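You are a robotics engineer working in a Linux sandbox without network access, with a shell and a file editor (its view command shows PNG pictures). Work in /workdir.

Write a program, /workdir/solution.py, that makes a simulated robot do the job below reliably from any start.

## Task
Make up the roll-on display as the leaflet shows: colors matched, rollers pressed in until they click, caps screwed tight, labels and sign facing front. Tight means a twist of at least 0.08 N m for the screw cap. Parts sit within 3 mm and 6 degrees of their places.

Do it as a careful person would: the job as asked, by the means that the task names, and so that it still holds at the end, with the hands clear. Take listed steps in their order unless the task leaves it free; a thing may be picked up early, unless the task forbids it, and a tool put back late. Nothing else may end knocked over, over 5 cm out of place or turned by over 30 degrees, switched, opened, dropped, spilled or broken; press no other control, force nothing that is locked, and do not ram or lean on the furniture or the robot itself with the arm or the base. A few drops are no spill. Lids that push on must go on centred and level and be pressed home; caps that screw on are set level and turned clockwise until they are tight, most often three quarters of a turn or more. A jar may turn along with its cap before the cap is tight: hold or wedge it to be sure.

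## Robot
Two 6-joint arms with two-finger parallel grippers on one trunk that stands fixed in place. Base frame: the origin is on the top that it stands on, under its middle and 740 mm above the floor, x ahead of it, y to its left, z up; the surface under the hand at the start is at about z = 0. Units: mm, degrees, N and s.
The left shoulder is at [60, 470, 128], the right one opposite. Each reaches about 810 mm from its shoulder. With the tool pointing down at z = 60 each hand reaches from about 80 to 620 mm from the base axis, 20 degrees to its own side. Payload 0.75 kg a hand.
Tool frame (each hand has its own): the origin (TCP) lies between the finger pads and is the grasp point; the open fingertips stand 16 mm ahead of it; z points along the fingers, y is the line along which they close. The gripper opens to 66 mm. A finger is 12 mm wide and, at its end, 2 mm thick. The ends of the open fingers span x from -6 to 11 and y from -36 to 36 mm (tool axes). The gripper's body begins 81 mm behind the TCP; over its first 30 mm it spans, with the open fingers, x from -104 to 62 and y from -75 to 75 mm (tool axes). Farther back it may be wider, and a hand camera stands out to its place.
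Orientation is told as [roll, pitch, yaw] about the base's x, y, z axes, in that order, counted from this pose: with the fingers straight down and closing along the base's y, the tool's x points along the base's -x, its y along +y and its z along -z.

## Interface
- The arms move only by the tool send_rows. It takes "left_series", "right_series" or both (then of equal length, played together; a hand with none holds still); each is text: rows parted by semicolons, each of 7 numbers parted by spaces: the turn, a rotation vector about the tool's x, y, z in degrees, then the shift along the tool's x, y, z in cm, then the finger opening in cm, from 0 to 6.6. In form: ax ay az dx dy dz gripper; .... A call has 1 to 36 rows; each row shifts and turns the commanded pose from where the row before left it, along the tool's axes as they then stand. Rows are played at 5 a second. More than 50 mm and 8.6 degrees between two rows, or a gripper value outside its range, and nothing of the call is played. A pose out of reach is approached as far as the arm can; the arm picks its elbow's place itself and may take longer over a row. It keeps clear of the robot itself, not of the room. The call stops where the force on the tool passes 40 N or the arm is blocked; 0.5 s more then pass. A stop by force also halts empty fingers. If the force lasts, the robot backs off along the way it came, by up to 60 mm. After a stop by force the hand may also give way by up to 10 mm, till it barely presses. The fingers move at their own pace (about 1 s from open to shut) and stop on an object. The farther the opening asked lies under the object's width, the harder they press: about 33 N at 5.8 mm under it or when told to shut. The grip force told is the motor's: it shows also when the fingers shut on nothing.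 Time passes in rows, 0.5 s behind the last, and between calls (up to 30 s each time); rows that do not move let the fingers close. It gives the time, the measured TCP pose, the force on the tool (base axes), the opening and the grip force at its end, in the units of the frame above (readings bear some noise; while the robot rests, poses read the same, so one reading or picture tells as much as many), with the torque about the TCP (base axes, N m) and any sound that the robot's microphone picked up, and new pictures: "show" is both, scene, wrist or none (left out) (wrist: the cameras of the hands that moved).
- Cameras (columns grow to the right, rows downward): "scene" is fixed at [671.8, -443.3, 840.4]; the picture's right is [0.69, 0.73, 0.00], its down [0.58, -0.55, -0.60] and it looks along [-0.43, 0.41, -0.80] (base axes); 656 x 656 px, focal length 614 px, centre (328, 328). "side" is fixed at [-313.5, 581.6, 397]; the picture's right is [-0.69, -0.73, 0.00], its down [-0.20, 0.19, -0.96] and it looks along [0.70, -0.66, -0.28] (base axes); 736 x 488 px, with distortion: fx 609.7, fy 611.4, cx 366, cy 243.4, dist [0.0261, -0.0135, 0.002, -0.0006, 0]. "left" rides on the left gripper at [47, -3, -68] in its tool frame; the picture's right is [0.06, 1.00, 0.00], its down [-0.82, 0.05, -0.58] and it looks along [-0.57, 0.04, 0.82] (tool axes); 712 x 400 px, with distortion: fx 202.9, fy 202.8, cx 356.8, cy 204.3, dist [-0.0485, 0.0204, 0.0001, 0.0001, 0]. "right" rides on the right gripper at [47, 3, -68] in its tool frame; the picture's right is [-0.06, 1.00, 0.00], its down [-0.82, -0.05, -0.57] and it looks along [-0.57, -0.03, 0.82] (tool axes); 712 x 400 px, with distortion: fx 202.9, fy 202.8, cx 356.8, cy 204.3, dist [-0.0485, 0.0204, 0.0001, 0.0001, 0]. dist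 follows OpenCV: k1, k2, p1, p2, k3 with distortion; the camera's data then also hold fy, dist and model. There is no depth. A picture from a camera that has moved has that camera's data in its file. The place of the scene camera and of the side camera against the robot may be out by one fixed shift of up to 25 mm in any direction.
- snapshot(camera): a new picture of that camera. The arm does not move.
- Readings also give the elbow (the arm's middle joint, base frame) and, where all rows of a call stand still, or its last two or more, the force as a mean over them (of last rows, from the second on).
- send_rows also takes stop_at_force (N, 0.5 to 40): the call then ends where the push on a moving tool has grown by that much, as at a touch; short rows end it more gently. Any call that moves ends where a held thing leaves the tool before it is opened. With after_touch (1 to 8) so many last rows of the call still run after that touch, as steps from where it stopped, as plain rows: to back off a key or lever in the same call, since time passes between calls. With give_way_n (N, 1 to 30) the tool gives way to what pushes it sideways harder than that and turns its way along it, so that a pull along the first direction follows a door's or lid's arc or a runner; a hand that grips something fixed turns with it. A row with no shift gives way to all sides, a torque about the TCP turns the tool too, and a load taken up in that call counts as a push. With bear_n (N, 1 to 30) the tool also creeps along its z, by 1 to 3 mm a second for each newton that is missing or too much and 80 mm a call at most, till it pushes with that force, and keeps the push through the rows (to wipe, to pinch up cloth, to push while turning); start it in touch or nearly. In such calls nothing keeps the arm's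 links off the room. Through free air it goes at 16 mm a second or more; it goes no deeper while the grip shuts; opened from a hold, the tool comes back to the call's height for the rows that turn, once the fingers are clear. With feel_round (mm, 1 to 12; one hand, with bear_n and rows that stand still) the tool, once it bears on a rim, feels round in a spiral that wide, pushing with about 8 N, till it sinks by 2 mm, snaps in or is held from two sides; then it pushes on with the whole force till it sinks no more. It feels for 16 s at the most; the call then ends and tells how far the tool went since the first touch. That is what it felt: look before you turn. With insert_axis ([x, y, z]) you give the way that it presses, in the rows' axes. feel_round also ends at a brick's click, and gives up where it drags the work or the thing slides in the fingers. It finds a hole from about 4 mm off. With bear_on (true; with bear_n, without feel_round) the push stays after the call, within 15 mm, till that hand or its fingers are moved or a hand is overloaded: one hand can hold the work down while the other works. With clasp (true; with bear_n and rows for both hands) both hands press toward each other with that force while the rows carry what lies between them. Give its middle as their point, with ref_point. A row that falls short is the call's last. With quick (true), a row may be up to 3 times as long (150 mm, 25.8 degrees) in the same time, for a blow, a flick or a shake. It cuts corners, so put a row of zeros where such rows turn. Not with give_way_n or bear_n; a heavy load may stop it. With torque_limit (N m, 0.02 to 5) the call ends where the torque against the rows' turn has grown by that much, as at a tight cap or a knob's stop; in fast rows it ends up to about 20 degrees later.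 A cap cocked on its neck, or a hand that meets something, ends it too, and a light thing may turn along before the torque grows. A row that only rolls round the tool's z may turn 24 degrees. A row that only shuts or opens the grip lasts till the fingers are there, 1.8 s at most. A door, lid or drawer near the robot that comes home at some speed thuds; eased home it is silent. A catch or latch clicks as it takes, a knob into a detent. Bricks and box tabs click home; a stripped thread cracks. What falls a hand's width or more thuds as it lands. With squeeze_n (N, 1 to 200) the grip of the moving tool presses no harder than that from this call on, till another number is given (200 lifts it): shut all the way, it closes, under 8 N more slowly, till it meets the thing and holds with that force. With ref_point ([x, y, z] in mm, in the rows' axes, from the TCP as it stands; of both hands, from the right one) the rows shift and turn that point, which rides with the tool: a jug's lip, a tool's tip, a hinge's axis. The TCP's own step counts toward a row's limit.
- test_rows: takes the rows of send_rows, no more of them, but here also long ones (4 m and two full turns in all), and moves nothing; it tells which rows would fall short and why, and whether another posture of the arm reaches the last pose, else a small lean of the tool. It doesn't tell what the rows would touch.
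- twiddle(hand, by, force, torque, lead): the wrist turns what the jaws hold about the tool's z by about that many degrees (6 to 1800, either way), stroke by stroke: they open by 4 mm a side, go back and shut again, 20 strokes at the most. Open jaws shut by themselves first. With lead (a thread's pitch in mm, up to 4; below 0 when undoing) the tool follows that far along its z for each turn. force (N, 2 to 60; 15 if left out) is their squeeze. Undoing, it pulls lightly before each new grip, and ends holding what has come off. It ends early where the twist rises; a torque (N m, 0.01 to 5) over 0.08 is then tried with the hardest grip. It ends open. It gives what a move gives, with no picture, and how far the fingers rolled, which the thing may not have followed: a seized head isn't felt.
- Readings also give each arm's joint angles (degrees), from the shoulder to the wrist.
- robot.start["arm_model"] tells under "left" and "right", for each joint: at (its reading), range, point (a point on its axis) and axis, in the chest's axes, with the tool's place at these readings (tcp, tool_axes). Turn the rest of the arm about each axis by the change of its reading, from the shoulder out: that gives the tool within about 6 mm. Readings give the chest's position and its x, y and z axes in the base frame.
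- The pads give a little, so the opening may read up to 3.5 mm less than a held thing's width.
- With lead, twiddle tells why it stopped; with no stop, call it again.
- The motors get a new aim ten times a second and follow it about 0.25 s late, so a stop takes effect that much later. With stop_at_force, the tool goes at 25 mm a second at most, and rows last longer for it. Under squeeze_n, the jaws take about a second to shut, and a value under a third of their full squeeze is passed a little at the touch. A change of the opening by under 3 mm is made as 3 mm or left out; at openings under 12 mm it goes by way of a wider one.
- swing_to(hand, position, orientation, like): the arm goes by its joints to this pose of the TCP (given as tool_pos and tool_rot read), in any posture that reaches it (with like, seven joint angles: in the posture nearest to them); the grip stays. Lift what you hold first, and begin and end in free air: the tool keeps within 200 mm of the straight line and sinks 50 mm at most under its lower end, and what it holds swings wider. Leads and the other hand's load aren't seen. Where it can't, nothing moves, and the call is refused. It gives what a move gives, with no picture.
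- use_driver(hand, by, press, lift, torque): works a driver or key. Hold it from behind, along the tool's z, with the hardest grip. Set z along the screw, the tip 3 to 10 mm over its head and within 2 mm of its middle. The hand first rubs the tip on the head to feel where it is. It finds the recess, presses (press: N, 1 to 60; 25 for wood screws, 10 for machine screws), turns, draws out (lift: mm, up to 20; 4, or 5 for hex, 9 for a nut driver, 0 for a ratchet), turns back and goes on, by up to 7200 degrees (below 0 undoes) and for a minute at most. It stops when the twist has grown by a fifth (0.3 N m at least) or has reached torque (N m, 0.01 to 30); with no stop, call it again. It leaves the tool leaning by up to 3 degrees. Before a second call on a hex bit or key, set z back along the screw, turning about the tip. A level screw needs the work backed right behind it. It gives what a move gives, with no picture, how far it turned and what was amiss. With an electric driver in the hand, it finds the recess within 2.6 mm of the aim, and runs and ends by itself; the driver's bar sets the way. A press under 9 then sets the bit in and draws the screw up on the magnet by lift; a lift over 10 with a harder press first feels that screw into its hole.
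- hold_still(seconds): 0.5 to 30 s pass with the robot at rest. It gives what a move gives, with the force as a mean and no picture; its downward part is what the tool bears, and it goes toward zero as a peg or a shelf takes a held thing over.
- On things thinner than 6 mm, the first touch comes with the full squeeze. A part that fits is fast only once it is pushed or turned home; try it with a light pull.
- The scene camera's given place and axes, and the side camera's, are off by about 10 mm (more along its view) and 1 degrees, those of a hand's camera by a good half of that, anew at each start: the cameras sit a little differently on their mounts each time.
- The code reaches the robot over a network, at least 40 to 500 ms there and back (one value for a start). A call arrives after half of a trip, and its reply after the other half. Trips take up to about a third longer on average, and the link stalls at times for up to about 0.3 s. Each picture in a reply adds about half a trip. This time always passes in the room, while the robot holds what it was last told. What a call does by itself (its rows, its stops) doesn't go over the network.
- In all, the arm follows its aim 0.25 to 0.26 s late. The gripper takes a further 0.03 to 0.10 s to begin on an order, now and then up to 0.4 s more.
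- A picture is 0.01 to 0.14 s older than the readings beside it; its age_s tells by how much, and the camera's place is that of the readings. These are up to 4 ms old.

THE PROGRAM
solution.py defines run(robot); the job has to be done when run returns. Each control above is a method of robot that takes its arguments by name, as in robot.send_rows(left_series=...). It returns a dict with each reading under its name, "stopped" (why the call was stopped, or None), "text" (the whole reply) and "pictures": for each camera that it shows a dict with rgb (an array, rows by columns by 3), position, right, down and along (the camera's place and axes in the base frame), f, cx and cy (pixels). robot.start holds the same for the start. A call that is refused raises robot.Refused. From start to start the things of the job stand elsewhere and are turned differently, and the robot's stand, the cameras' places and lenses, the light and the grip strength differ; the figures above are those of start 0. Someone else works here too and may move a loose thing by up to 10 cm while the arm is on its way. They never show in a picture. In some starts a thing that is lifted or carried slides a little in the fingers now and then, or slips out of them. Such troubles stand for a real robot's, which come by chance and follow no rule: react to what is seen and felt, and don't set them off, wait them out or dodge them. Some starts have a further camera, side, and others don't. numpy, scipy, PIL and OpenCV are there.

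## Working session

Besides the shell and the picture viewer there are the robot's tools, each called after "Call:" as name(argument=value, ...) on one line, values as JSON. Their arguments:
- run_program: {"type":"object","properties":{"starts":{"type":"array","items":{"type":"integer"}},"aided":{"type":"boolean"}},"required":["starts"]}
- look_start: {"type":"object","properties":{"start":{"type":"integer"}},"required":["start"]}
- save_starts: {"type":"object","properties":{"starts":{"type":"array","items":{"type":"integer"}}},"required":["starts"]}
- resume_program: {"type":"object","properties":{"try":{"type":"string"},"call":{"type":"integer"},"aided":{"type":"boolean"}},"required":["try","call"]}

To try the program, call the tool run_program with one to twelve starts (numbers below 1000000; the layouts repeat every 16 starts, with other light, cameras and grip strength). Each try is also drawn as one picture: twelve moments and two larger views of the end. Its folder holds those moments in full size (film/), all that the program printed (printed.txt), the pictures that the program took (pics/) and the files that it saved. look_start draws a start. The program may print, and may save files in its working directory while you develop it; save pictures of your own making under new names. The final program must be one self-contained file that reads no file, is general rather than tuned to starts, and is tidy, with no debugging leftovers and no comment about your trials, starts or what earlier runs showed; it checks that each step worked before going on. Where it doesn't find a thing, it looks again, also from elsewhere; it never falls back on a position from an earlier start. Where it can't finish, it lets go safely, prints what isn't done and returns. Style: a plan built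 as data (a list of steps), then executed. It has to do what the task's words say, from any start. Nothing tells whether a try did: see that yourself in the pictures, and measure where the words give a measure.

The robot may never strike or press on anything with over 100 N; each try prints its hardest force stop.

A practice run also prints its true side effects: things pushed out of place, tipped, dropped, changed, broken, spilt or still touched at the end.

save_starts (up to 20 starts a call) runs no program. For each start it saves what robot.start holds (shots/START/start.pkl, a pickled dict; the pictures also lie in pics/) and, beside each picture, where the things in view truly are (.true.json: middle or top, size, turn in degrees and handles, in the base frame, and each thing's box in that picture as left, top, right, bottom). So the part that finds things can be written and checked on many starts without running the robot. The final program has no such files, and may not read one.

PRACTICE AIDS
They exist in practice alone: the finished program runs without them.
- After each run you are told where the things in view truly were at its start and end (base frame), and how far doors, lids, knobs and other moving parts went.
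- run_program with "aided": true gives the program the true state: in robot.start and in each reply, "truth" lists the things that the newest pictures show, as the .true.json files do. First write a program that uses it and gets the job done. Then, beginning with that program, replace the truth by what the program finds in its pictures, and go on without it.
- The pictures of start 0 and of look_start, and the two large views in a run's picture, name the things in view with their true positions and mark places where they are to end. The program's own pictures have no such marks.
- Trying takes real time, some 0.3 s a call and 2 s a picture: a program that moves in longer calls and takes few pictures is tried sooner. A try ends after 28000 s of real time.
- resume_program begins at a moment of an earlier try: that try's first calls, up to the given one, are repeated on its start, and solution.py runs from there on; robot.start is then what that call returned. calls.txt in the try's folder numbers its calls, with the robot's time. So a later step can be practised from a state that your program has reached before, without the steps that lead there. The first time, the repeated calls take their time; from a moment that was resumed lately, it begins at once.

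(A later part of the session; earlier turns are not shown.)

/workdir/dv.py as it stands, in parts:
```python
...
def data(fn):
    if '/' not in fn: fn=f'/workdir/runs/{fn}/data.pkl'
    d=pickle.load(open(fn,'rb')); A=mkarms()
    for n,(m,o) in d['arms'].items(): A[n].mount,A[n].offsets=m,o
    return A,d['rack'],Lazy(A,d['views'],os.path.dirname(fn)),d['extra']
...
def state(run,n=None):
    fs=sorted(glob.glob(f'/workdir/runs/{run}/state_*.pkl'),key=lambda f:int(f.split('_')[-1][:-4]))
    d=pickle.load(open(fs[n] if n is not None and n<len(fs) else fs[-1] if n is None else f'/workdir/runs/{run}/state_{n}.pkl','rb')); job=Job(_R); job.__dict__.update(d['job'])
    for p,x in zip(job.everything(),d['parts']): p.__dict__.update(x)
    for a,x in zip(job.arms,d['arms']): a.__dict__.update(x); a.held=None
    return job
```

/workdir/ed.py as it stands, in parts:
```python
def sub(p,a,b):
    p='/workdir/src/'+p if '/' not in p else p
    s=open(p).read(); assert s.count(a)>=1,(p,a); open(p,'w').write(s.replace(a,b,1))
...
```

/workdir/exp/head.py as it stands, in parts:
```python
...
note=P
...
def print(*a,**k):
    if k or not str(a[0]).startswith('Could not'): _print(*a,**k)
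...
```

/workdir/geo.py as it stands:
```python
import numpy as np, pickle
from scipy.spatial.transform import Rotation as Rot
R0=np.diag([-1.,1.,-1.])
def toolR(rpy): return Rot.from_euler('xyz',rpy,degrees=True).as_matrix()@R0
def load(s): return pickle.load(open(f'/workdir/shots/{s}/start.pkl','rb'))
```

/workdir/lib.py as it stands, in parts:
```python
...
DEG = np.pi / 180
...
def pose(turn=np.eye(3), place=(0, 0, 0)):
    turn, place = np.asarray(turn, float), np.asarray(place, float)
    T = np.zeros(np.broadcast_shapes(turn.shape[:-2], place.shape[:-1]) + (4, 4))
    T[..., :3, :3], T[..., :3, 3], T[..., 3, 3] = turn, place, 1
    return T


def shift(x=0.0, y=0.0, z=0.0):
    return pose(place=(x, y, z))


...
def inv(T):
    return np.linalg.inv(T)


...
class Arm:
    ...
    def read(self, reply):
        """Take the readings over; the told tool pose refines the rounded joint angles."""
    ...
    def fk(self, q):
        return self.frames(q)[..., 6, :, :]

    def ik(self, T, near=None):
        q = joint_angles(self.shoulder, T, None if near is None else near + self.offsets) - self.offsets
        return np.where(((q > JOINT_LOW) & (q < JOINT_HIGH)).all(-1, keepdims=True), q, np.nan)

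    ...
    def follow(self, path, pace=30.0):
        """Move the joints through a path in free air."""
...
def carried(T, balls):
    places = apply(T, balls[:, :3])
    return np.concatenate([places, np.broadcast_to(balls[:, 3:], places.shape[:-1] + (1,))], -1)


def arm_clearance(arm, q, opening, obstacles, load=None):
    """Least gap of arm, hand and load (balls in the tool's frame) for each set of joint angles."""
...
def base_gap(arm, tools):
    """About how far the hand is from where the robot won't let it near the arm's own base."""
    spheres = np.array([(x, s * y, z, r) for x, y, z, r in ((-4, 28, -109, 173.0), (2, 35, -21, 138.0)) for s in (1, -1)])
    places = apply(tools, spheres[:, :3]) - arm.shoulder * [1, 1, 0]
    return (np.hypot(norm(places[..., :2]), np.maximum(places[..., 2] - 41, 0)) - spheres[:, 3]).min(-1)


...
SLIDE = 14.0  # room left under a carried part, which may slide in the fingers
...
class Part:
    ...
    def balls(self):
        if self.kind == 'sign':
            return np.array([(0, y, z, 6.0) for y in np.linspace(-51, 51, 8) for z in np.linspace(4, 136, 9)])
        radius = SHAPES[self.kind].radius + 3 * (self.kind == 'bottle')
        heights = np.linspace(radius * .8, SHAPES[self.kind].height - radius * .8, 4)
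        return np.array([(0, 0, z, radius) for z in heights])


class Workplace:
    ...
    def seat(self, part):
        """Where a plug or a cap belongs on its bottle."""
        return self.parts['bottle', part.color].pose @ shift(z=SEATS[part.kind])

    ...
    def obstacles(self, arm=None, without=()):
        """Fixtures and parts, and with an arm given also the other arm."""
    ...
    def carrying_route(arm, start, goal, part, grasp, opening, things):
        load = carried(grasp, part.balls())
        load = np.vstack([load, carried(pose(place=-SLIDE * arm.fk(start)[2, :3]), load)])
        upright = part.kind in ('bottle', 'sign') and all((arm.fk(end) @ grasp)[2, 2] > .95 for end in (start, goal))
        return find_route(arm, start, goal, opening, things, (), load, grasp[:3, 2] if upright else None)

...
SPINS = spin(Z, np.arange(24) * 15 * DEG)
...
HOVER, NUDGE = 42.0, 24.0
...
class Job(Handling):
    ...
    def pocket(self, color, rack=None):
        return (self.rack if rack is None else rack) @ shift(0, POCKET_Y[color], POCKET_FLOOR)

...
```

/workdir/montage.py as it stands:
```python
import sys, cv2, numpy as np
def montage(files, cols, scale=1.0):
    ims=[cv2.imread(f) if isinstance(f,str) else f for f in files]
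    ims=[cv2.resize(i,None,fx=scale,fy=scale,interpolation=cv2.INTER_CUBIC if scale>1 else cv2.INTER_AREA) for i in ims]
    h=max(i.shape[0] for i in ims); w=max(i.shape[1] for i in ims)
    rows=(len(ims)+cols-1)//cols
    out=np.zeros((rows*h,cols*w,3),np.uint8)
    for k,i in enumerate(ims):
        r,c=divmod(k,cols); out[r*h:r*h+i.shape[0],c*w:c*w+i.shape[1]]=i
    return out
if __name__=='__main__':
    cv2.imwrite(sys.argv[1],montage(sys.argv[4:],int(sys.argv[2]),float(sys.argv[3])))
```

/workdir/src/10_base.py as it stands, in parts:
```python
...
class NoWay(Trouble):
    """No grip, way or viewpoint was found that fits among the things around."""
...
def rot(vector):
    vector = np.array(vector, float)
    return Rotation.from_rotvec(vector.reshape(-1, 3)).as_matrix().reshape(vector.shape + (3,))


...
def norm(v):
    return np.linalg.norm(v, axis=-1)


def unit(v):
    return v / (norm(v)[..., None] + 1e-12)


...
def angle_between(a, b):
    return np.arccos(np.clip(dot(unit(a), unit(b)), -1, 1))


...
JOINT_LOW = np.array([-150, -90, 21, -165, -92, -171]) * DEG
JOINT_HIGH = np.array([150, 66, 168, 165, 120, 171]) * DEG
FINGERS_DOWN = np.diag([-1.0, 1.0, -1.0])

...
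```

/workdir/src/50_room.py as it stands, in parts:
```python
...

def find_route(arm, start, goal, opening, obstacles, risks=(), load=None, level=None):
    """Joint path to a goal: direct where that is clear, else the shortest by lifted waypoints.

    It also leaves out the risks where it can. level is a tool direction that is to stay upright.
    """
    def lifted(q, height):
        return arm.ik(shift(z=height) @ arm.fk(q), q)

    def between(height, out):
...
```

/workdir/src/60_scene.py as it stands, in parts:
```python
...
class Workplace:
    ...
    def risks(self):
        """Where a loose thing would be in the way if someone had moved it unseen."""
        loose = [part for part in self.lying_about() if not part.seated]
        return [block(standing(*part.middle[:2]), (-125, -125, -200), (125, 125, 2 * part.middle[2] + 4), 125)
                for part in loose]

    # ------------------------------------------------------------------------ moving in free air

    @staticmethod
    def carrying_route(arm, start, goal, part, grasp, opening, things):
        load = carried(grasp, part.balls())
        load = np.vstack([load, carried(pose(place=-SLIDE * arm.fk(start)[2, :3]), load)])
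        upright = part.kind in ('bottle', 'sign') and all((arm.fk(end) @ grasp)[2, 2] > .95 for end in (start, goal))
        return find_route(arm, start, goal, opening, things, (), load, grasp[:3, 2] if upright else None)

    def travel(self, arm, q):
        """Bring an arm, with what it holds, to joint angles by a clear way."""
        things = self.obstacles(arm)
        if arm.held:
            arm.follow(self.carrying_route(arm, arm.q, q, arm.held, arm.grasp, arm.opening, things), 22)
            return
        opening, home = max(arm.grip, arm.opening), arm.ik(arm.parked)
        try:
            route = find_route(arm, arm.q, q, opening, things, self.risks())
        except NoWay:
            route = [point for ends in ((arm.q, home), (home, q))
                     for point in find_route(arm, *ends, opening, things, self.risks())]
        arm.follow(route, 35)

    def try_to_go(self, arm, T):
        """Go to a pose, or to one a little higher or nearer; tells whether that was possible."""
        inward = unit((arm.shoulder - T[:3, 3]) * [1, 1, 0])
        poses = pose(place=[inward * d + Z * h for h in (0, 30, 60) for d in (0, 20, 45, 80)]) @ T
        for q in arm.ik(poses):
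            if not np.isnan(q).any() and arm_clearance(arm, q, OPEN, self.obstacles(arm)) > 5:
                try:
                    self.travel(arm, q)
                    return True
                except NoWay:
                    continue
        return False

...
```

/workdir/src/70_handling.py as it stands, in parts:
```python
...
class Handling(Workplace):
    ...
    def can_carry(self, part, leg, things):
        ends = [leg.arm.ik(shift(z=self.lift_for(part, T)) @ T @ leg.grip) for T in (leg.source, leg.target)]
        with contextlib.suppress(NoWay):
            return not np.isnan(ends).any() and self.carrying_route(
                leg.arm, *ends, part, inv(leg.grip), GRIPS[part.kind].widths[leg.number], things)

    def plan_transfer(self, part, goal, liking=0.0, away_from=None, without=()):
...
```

```bash
cd /workdir; cat > t10.py <<'E'
from dv import *
import lib,time
CASES=[('033_start15',139,631,('plug',3)),('033_start4',110,401,('bottle',1)),('033_start5',121,545,('plug',4)),('033_start6',141,741,('plug',5))]
def load(run,pic,call):
    n=max(int(f.split('_')[-1][:-4]) for f in glob.glob(f'runs/{run}/state_*.pkl') if int(f.split('_')[-1][:-4])<call)
    job=state(run,n); A,rack,V,extra=data(run); v=V[pic]; arm=next(a for a in job.arms if a.name==v.arm.name)
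    for a in job.arms: a.q=a.ik(a.parked)
    arm.q=v.q; arm.opening=v.opening; arm.held=job.parts[v.held[:2]]; arm.grasp=v.held[2]; return job,arm
if __name__=='__main__':
  for run,pic,call,key in CASES:
    job,arm=load(run,pic,call); part=arm.held; things=job.obstacles(arm)
    ld=carried(arm.grasp,part.balls()); ld=np.vstack([ld,carried(pose(place=-SLIDE*arm.tool[2,:3]),ld)])
    print(run,part.name,'q',arm.q/DEG,'gap',arm_clearance(arm,arm.q,arm.opening,things,ld),'base',base_gap(arm,arm.tool)+6)
    for h in (35,80,140):
        q=arm.ik(shift(z=h)@arm.tool,arm.q); print('  lift',h,q/DEG, None if np.isnan(q).any() else arm_clearance(arm,np.linspace(arm.q,q,8),arm.opening,things,ld))
    goals=[job.pocket(part.color)] if part.kind=='bottle' else job.seat(part)@SPINS
    ok=0;n=0
    for g in goals:
        tool=g@inv(arm.grasp); q=arm.ik(shift(z=HOVER+12*(part.kind=='bottle'))@tool)
        if np.isnan(q).any() or tool[2,2]>.2 or arm_clearance(arm,q,arm.opening,things,ld)<0: continue
        n+=1; t=time.time()
        try: r=job.carrying_route(arm,arm.q,q,part,arm.grasp,arm.opening,things); ok+=1; s=len(r)
        except NoWay: s='NO'
        print('   goal',q/DEG,arm_clearance(arm,q,arm.opening,things,ld).round(1),s,round(time.time()-t,1))
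E
timeout 500 python3 t10.py
```

```text
033_start15 lemon plug q [-83.38   6.64 120.37  17.37  31.81 143.26] gap 13.614414345471388 base 204.23409550910873
  lift 35 [-83.38   2.82 117.42  14.76  38.34 146.44] [13.61 13.63 13.63 13.64 13.64 13.63 13.63 13.61]
  lift 80 [-83.38  -0.98 112.53  12.58  46.8  149.38] [13.61 13.61 13.39 13.26 13.25 13.37 13.61 13.61]
  lift 140 [-83.38  -4.07 104.16  10.84  58.04 152.21] [13.61 12.75 11.96 11.58 11.55 11.89 12.67 13.61]
   goal [ -80.18   44.61   63.33   73.91   75.1  -105.37] 31.1 2 3.5
   goal [-80.39  60.05  33.6   70.15  93.84 -96.62] 29.1 NO 2.3
   goal [-42.56  55.96  41.6  -69.47  89.84  96.6 ] 18.5 2 0.0
   goal [-43.05  42.5   67.29 -74.33  71.77 103.68] 5.9 2 0.0
   goal [-45.18  33.46  83.89 -83.51  54.93 108.67] 5.5 2 0.0
   goal [-49.24  26.94  95.45  81.82 -38.33 -64.  ] 5.5 1 0.0
   goal [-55.16  22.91 102.37  54.49 -23.2  -46.03] 5.5 1 0.0
   goal [-62.21  21.7  104.4   -6.78 -16.18   4.85] 5.9 2 0.2
   goal [-69.12  23.48 101.4  -60.72 -25.86  48.5 ] 18.5 2 0.2
   goal [-74.71  28.01  93.57 -84.4  -41.47  63.13] 31.1 2 2.9
   goal [ -78.39   35.     81.11   82.27   58.15 -110.36] 31.1 2 0.2
033_start4 rose bottle q [-71.23  25.9  100.35 -84.13  43.2  108.4 ] gap 7.6013988282985 base 310.0651485503782
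  lift 35 [-71.23  22.31  98.45 -78.17  44.1  100.35] [7.6  7.62 7.63 7.63 7.63 7.63 7.62 7.6 ]
  lift 80 [-71.23  18.5   94.88 -70.75  46.16  90.09] [7.6  7.69 7.74 7.77 7.77 7.74 7.68 7.6 ]
  lift 140 [-71.23  15.    88.06 -61.92  50.42  77.2 ] [7.6  7.9  8.12 8.22 8.2  8.07 7.86 7.6 ]
   goal [ -81.74   29.89   87.68   65.15   71.78 -114.39] 14.9 NO 2.3
033_start5 mint plug q [ 72.67  -9.54 138.89 -16.52  69.71 -74.72] gap 7.014764885166528 base 33.69844876941505
  lift 35 [ 72.67 -14.13 135.26 -16.01  77.76 -76.46] [  7.01   3.81   0.62  -2.57  -5.75  -8.93 -12.09 -15.25]
  lift 80 [ 72.67 -18.37 129.52 -15.73  87.55 -78.43] [  7.01   0.86  -5.28 -11.38 -17.45 -23.49 -29.49 -35.45]
  lift 140 [ 72.67 -21.43 120.23 -15.85  99.67 -80.84] [  7.01  -1.27  -9.5  -17.68 -25.8  -33.84 -41.8  -49.68]
   goal [ 67.25  15.86 123.71  73.33 -65.67 -39.92] 31.1 2 1.7
   goal [ 61.59   9.96 133.48  52.5  -55.13 -30.23] 31.1 2 1.6
   goal [ 52.11   6.02 139.65  23.07 -47.06 -14.92] 31.1 2 1.7
   goal [ 40.15   5.12 141.01 -13.54 -45.01   5.83] 31.1 NO 3.3
   goal [ 29.05   7.6  137.23 -47.48 -50.44  24.5 ] 27.4 NO 3.5
   goal [ 21.39  12.61 129.16 -72.54 -60.02  36.8 ] 17.3 NO 3.8
   goal [ 17.44  19.12 118.09 -90.09 -71.09  44.7 ] 2.8 2 3.1
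   goal [  19.5    43.22   73.5    63.32  109.8  -121.72] 13.4 2 0.0
   goal [ 67.87  38.92  81.71 -74.75 103.47 124.93] 8.0 2 0.0
   goal [ 69.53  30.58  97.41 -81.77  90.78 128.85] 26.3 2 0.0
   goal [ 69.58  22.86 111.46 -92.06  78.69 133.6 ] 31.1 2 0.0
033_start6 juniper plug q [ 52.77 -10.13 137.16  16.99  47.6  106.92] gap 13.105140730105347 base 95.10276511069719
  lift 35 [ 52.77 -14.48 133.41  15.19  55.4  109.75] [13.11 10.55  7.99  5.45  2.91  0.37 -2.16 -4.68]
  lift 80 [ 52.77 -18.47 127.56  13.76  64.95 112.53] [ 13.11   8.21   3.34  -1.52  -6.34 -11.14 -15.92 -20.66]
  lift 140 [ 52.77 -21.25 118.1   12.76  76.88 115.41] [ 13.11   6.58   0.1   -6.34 -12.73 -19.07 -25.36 -31.58]
   goal [ 73.28  11.52 129.54  83.73 -70.42 -42.52] 31.1 2 2.2
   goal [ 68.35   5.05 139.7   64.7  -60.   -35.07] 31.1 2 2.0
   goal [ 58.65   0.07 146.87  37.17 -50.75 -22.65] 31.1 2 1.9
   goal [ 44.79  -1.89 149.49   0.01 -46.53  -3.2 ] 31.1 2 2.5
   goal [ 30.99   0.15 146.75 -37.   -50.92  16.13] 31.1 NO 3.4
   goal [ 21.39   5.18 139.51 -64.31 -60.22  28.4 ] 31.1 2 1.9
   goal [ 16.56  11.68 129.29 -83.19 -70.66  35.77] 31.1 3 2.3
   goal [  15.23   18.77  117.29   83.37   83.54 -139.32] 18.1 1 0.0
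   goal [  22.     41.35   75.74   60.93  118.25 -131.69] 5.9 2 0.0
   goal [ 71.36  33.49  90.62 -65.53 105.99 126.57] 7.3 2 0.0
   goal [ 73.76  25.97 104.49 -72.85  94.43 129.04] 26.5 2 0.0
   goal [ 74.67  18.61 117.57 -82.73  83.29 132.54] 31.1 2 1.5
```

```bash
cd /workdir; grep -B5 -A0 'has left its place' runs/033_start4/out.txt | cut -c1-170; echo ======; awk '/^plan rose plug/{p=1} p&&n++<60' runs/033_start14/out.txt | grep -v '  held\|refit' | cut -c1-130 | head -60
```

```text
locate rose bottle 1 [(np.float64(0.87), array([ 97.2, -90.4,  37.2]), np.False_), (np.float64(0.86), array([ 97.6, -90.2,  37.9]), np.False_)]
logo [nan 0.  0.9 0. ]
plan rose bottle right direct 1.73 grip 3 tilts [1, 0] [299.9   6.    8. ]
   pic 48 call 153
  refit rose bottle 0 0.75
TROUBLE stand the rose bottle in its pocket | the rose bottle has left its place
--
locate orange bottle 2 [(np.float64(0.79), array([ 386.9, -107.9,   39.9]), np.False_), (np.float64(0.78), array([ 386.9, -107.8,   39.8]), np.False_)]
logo [0.  0.9 nan 0. ]
plan orange bottle right direct 1.2 grip 3 tilts [-1, 0] [299.3 -52.    8. ]
   pic 53 call 170
  refit orange bottle 0 0.79
TROUBLE stand the orange bottle in its pocket | the orange bottle has left its place
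--
locate rose bottle 1 [(np.float64(0.87), array([ 97.8, -89.9,  38.3]), np.False_), (np.float64(0.87), array([ 97.8, -89.9,  38.2]), np.False_)]
logo [nan 0.  0.9 nan]
plan rose bottle right direct 4.53 grip 3 tilts [0, 0] [299.9   6.    8. ]
   pic 91 call 335
  refit rose bottle 0 0.76
TROUBLE stand the rose bottle in its pocket | the rose bottle has left its place
--
locate orange bottle 2 [(np.float64(0.79), array([ 386.9, -107.5,   40. ]), np.False_), (np.float64(0.79), array([ 386.9, -107.5,   40. ]), np.False_)]
logo [ 1. nan  0. nan]
plan orange bottle right direct 1.26 grip 3 tilts [0, 0] [299.3 -52.    8. ]
   pic 96 call 352
  refit orange bottle 0 0.81
TROUBLE stand the orange bottle in its pocket | the orange bottle has left its place
======
plan rose plug right direct 3.39 grip 19 tilts [-14, 80] [398.8   9.   75. ]
   pic 111 call 494
  hover end 3.0
  hover [-0.   0.   1.3] [-0.8  0.2 -0.6]
   pic 112 call 496
  hover [-0.   0.   0.1] [ 0.1 -0.  -0.7]
  at [ 0.2  0.  -0.2] [-0.  -0.   0.3] 16.588092142243312
  shut 16.5 29.1
   pic 113 call 501
  SLID 0.95
  in hand [-0.1  0.7 -0.1] [-1.5  0.1 10.5] 16.2
   pic 114 call 503
  in hand [0.1 0.3 0.1] [-0.5 -0.2 -0.5] 16.2
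   pic 115 call 506
  in hand [-0.   0.2 -0.2] [-0.   0.1 -0.2] 16.2
  neck 98 [0.2 1.3 0.5]
  sink 9.0 [ 0.4  0.7 11. ] [-1.2 -1.3  3.2]
  sink 6.3 [ 0.3  1.2 11.1] [ 0.1 -0.8  8.3]
  sink 3.6 [ 0.3  0.9 11. ] [-1.3 -3.4  6.7]
  MISSED the hole rose plug
   pic 116 call 514
  in hand [ 0.   0.1 -0.2] [ 0.   0.1 -0.2] 16.2
  sink 9.0 [ 0.2  3.  11.2] [-1.2 -0.2  2.7]
  sink 6.3 [ 0.6  3.  11.3] [-2.5 -1.1  5.2]
  MISSED the hole rose plug
   pic 117 call 521
  in hand [ 0.  -0.1 -0.3] [-0.   0.  -0.2] 16.2
  sink 9.0 [-1.4 -0.1 10.9] [-1.7 -0.8  2.7]
  sink 6.3 [-1.5 -0.3 10.8] [0.2 0.3 4. ]
  sink 3.6 [-1.5 -0.2 10.8] [-0.7 -2.6  7.9]
  MISSED the hole rose plug
   pic 118 call 530
  in hand [ 0.   0.3 -0.1] [ 0.1 -0.  -0.1] 16.2
  sink 9.0 [-0.6  1.8 11.3] [-1.6 -0.8  3.2]
  sink 6.3 [-0.6  2.3 11.5] [-1.9 -2.5  4.9]
  MISSED the hole rose plug
   pic 119 call 536
  in hand [-0.   0.2 -0. ] [ 0.   0.  -0.1] 16.2
  sink 9.0 [ 0.9 -0.8 11. ] [0.2 0.2 2.3]
  sink 6.3 [ 1.  -0.5 11.2] [-0.7 -1.1  5.7]
  sink 3.6 [ 0.8 -1.  11. ] [-1.8 -1.6  8.3]
  MISSED the hole rose plug
   pic 120 call 546
  in hand [-0.   0.1 -0. ] [ 0.   0.  -0.1] 16.2
  sink 9.0 [ 2.4  1.8 10.6] [-0.2 -0.5  3. ]
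  sink 6.3 [2.7 1.1 4.8] [-1.6 -2.6  1.5]
  sink 3.6 [3.2 1.8 4.7] [-2.4 -3.4  2.7]
  sink 0.9 [3.5 2.1 4.6] [-0.6 -0.8  4.9]
  MISSED the hole rose plug
   pic 121 call 555
```

```bash
cd /workdir; for s in 7 6; do echo "== $s"; grep -B7 -A0 'MISSED the hole.*bottle' runs/033_start$s/out.txt | grep -v '  held\|refit' | cut -c1-130 | head -44; done
```

```text
== 7
  in hand [ 0.   0.  -0.1] [-0. -0. -0.] 29.2
  rack 20 [-0.5 -0.2 -0.7]
  sink 22.0 [-0.4  0.9 18.8] [ 2.4 -2.1 -0.9]
  sink 19.5 [-1.   0.4 21.2] [-3.1  3.7 -2.1]
  sink 17.0 [ 0.7 -0.8 19.8] [-0.4 -0.4  5.1]
  sink 14.5 [ 1.4  0.5 18.2] [ 0.4 -2.  11.3]
  MISSED the hole lavender bottle
   pic 38 call 138
  in hand [ 0.   0.1 -0. ] [ 0. -0. -0.] 29.2
  sink 20.2 [ 0.1  1.3 20.8] [ 4.  -5.1  0.2]
  sink 17.3 [ 0.1  1.2 19.7] [ 0.9 -1.3 -0.3]
  sink 14.5 [ 1.1  0.1 19.4] [ 2.4 -2.6  0.3]
  MISSED the hole lavender bottle
   pic 39 call 146
  in hand [ 0.  -0.1 -0. ] [ 0.  0. -0.] 29.2
  sink 20.2 [-0.5 -2.  21.4] [ 6.6 -7.3  1. ]
  sink 17.3 [ 0.8 -3.1 21.3] [-4.2  5.4  1.9]
  sink 14.5 [ 1.4 -2.7 20.4] [ 2.4 -5.  16.4]
  MISSED the hole lavender bottle
   pic 40 call 154
  in hand [-0.   0.8  0.1] [-0.1  0.1 -0.2] 29.2
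  sink 20.2 [-1.3 -1.2 22.1] [ 3.  -3.5  0.1]
  sink 17.3 [-1.2 -0.8 20.1] [ 2.3 -2.3  1.6]
  sink 14.5 [-0.1  0.7 18.2] [ 2.6 -1.3  4.9]
  MISSED the hole lavender bottle
== 6
  in hand [-0.   0.1  0. ] [-0. -0.  0.] 29.0
  rack 96 [ 0.6  0.  -0. ]
  sink 22.0 [-0.2 -1.3 22.1] [ 0.4 -1.9 -0.1]
  sink 19.5 [-0.3 -0.3 18.9] [ 1.9 -2.6  2.4]
  sink 17.0 [ 0.2 -0.2 18.4] [-0.5  0.4 -1.3]
  sink 14.5 [ 0.6 -0.7 18.2] [-0.9  0.4  6.9]
  MISSED the hole lemon bottle
   pic 60 call 239
  in hand [ 0.  0. -0.] [-0. -0.  0.] 29.0
  sink 20.2 [ 2.5 -0.2 19.4] [ 0.  -0.9  1.2]
  sink 17.4 [ 1.9 -0.9 18.6] [ 0.4 -2.2  0.8]
  sink 14.5 [ 1.8 -1.2 18.4] [-1.7 -1.6  8.3]
  MISSED the hole lemon bottle
   pic 61 call 245
  in hand [ 0. -0. -0.] [-0. -0.  0.] 29.0
  sink 20.2 [-0.9  0.5 20.4] [-0.3  4.4  0.7]
  sink 17.4 [-0.3 -0.6 19.8] [-0.1  2.5  2.3]
  sink 14.5 [ 0.1 -1.3 19.1] [ 0.8 -0.7  2.6]
  MISSED the hole lemon bottle
```

```bash
cd /workdir; cp -r src src_033; cat > p1.py <<'E'
from ed import *
# ---- routes
between('50_room.py','def find_route(','\n\n@@@END' if False else None,'''def grow_route(start, goal, clear):
    """Joint path found by growing trees of clear moves from both ends; None if they don't meet."""
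    rng, trees = np.random.default_rng(), [[[start]], [[goal]]]
    low = np.maximum(np.minimum(start, goal) - 35 * DEG, JOINT_LOW + 3 * DEG)
    high = np.minimum(np.maximum(start, goal) + 35 * DEG, JOINT_HIGH - 3 * DEG)
    for turn in range(1200):
        wanted, branches = rng.uniform(low, high), []
        for tree, most in ((trees[turn % 2], rng.uniform(5, 30) * DEG), (trees[1 - turn % 2], np.inf)):
            branch = min(tree, key=lambda branch: norm((branch[-1] - wanted) * JOINT_WEIGHTS))
            wanted = branch[-1] + (wanted - branch[-1]) * min(most / norm(wanted - branch[-1]), 1)
            if not clear([branch[-1], wanted]):
                break
            tree.append(branch + [wanted])
            branches.insert(0 if turn % 2 else len(branches), tree[-1])
        else:
            route, rest = [start], branches[0][1:] + branches[1][-2::-1]
            while rest:
                far = next((k for k in range(len(rest) - 1, 0, -1) if clear([route[-1], rest[k]])), 0)
                route, rest = route + [rest[far]], rest[far + 1:]
            return route
    return None


def find_route(arm, start, goal, opening, obstacles, risks=(), load=None, level=None, thorough=True):
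    """Joint path to a goal: direct where that is clear, else by lifted waypoints, else any.

    It also leaves out the risks where it can. level is a tool direction that is to stay upright.
    Near its ends the path need not be clearer than they are.
    """
    def lifted(q, height):
        return arm.ik(shift(z=height) @ arm.fk(q), q)

    def between(height, out):
        middle = (start + goal) / 2
        T = arm.fk(middle)
        if level is not None:
            up = T[:3, :3] @ level
            T[:3, :3] = rot(unit(np.cross(up, Z)) * angle_between(up, Z)) @ T[:3, :3]
        T[:3, 3] = (arm.shoulder + (T[:3, 3] - arm.shoulder) * out) * [1, 1, 0] + height * Z
        return arm.ik(T, middle)

    def clear(points, things, wanted, slope):
        path = np.vstack([start, goal] + [np.linspace(a, b, int(np.abs(b - a).max() / (2 * DEG)) + 2)
                                          for a, b in zip(points, points[1:])])
        tools = arm.fk(path)
        if level is not None and (tools[:, 2, :3] @ level).min() < np.cos(25 * DEG):
            return False
        gaps = arm_clearance(arm, path, opening, things, load)
        ends, away = gaps[:2, None] - 1, norm(tools[:, :3, 3] - tools[:2, None, :3, 3])
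        ramps = np.maximum(ends + slope * away, np.minimum(ends + .15 * away, 2))
        return (gaps >= np.minimum(wanted, ramps.min(0))).all()

    starts, goals = ([[]] + [[lifted(q, h)] for h in (35, 80, 140)] for q in (start, goal))
    middles = [[]] + [[between(height, out)] for height in (170, 240, 310) for out in (1, .8)]
    routes = [np.array([start, *a, *b, *c, goal]) for a in starts for b in middles for c in goals]
    routes = sorted((r for r in routes if (r[1:-1, 2] > JOINT_LOW[2] + 5 * DEG).all() and not np.isnan(r).any()),
                    key=lambda r: norm(np.diff(r, axis=0) * JOINT_WEIGHTS).sum())
    for risks, wanted, slope in ((list(risks), 18, .15), ([], 18, .15), ([], 9, .04), ([], 3, 0)):
        for route in routes:
            if (not risks or clear(route, risks, 5, .1)) and clear(route, obstacles, wanted, slope):
                return list(route[1:])
        if thorough and wanted < 10:
            route = grow_route(start, goal, lambda points: clear(points, obstacles, wanted, slope))
            note('GROWN', wanted, route and len(route)) #D
            if route:
                return route[1:]
    raise NoWay(f'no clear way for the {arm.name} arm')
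''') if False else None
s=open('src/50_room.py').read()
new=open('p1.py').read().split("'''")[1]
open('src/50_room.py','w').write(s[:s.index('def find_route(')]+new)
sub('10_base.py','FINGERS_DOWN = ','JOINT_WEIGHTS = np.array([2, 2, 2, .5, .7, .3])\nFINGERS_DOWN = ')
between('60_scene.py','    @staticmethod\n    def carrying_route','    def try_to_go',"""    @staticmethod
    def carrying_route(arm, start, goal, part, grasp, opening, things, thorough=True):
        load = carried(grasp, part.balls())
        load = np.vstack([load, carried(pose(place=-SLIDE * arm.fk(start)[2, :3]), load)])
        upright = part.kind in ('bottle', 'sign') and all((arm.fk(end) @ grasp)[2, 2] > .95 for end in (start, goal))
        return find_route(arm, start, goal, opening, things, (), load, grasp[:3, 2] if upright else None, thorough)

    def travel(self, arm, q):
        \"\"\"Bring an arm, with what it holds, to joint angles by a clear way.\"\"\"
        things = self.obstacles(arm)
        if arm.held:
            arm.follow(self.carrying_route(arm, arm.q, q, arm.held, arm.grasp, arm.opening, things), 22)
        else:
            arm.follow(find_route(arm, arm.q, q, max(arm.grip, arm.opening), things, self.risks()), 35)

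""")
sub('70_handling.py',"GRIPS[part.kind].widths[leg.number], things)\n","GRIPS[part.kind].widths[leg.number], things, False)\n")
E
cat ed.py; python3 p1.py; python3 build.py exp/head.py; sed -n '/def can_carry/,/^$/p;' src/70_handling.py; timeout 500 python3 t10.py 2>&1 | grep -v lift
```

```text
def sub(p,a,b):
    p='/workdir/src/'+p if '/' not in p else p
    s=open(p).read(); assert s.count(a)>=1,(p,a); open(p,'w').write(s.replace(a,b,1))
def between(p,a,b,new):
    p='/workdir/src/'+p if '/' not in p else p
    s=open(p).read(); i=s.index(a); j=s.index(b,i) if b else len(s); open(p,'w').write(s[:i]+new+s[j:])
    def can_carry(self, part, leg, things):
        ends = [leg.arm.ik(shift(z=self.lift_for(part, T)) @ T @ leg.grip) for T in (leg.source, leg.target)]
        with contextlib.suppress(NoWay):
            return not np.isnan(ends).any() and self.carrying_route(
                leg.arm, *ends, part, inv(leg.grip), GRIPS[part.kind].widths[leg.number], things, False)

033_start15 lemon plug q [-83.38   6.64 120.37  17.37  31.81 143.26] gap 13.614414345471388 base 204.23409550910873
GROWN 9 3
   goal [ -80.18   44.61   63.33   73.91   75.1  -105.37] 31.1 2 5.3
GROWN 9 3
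   goal [-80.39  60.05  33.6   70.15  93.84 -96.62] 29.1 2 2.5
   goal [-42.56  55.96  41.6  -69.47  89.84  96.6 ] 18.5 2 0.1
   goal [-43.05  42.5   67.29 -74.33  71.77 103.68] 5.9 2 0.0
   goal [-45.18  33.46  83.89 -83.51  54.93 108.67] 5.5 2 0.0
   goal [-49.24  26.94  95.45  81.82 -38.33 -64.  ] 5.5 1 0.0
   goal [-55.16  22.91 102.37  54.49 -23.2  -46.03] 5.5 1 0.0
   goal [-62.21  21.7  104.4   -6.78 -16.18   4.85] 5.9 2 0.3
   goal [-69.12  23.48 101.4  -60.72 -25.86  48.5 ] 18.5 2 0.2
GROWN 9 4
   goal [-74.71  28.01  93.57 -84.4  -41.47  63.13] 31.1 3 4.1
   goal [ -78.39   35.     81.11   82.27   58.15 -110.36] 31.1 2 0.3
033_start4 rose bottle q [-71.23  25.9  100.35 -84.13  43.2  108.4 ] gap 7.6013988282985 base 310.0651485503782
GROWN 9 4
   goal [ -81.74   29.89   87.68   65.15   71.78 -114.39] 14.9 3 2.7
033_start5 mint plug q [ 72.67  -9.54 138.89 -16.52  69.71 -74.72] gap 7.014764885166528 base 33.69844876941505
   goal [ 67.25  15.86 123.71  73.33 -65.67 -39.92] 31.1 2 2.5
   goal [ 61.59   9.96 133.48  52.5  -55.13 -30.23] 31.1 2 2.4
   goal [ 52.11   6.02 139.65  23.07 -47.06 -14.92] 31.1 2 2.4
GROWN 9 3
   goal [ 40.15   5.12 141.01 -13.54 -45.01   5.83] 31.1 2 3.8
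GROWN 9 4
   goal [ 29.05   7.6  137.23 -47.48 -50.44  24.5 ] 27.4 3 4.2
GROWN 9 4
   goal [ 21.39  12.61 129.16 -72.54 -60.02  36.8 ] 17.3 3 4.0
GROWN 9 5
   goal [ 17.44  19.12 118.09 -90.09 -71.09  44.7 ] 2.8 4 4.3
   goal [  19.5    43.22   73.5    63.32  109.8  -121.72] 13.4 2 0.0
   goal [ 67.87  38.92  81.71 -74.75 103.47 124.93] 8.0 2 0.0
   goal [ 69.53  30.58  97.41 -81.77  90.78 128.85] 26.3 2 0.0
   goal [ 69.58  22.86 111.46 -92.06  78.69 133.6 ] 31.1 2 0.0
033_start6 juniper plug q [ 52.77 -10.13 137.16  16.99  47.6  106.92] gap 13.105140730105347 base 95.10276511069719
   goal [ 73.28  11.52 129.54  83.73 -70.42 -42.52] 31.1 2 2.7
   goal [ 68.35   5.05 139.7   64.7  -60.   -35.07] 31.1 2 2.5
   goal [ 58.65   0.07 146.87  37.17 -50.75 -22.65] 31.1 2 2.4
GROWN 9 3
   goal [ 44.79  -1.89 149.49   0.01 -46.53  -3.2 ] 31.1 2 3.3
GROWN 9 3
   goal [ 30.99   0.15 146.75 -37.   -50.92  16.13] 31.1 2 3.9
   goal [ 21.39   5.18 139.51 -64.31 -60.22  28.4 ] 31.1 2 2.5
   goal [ 16.56  11.68 129.29 -83.19 -70.66  35.77] 31.1 3 3.0
   goal [  15.23   18.77  117.29   83.37   83.54 -139.32] 18.1 1 0.0
   goal [  22.     41.35   75.74   60.93  118.25 -131.69] 5.9 2 0.0
   goal [ 71.36  33.49  90.62 -65.53 105.99 126.57] 7.3 2 0.0
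   goal [ 73.76  25.97 104.49 -72.85  94.43 129.04] 26.5 2 0.0
   goal [ 74.67  18.61 117.57 -82.73  83.29 132.54] 31.1 2 1.9
```

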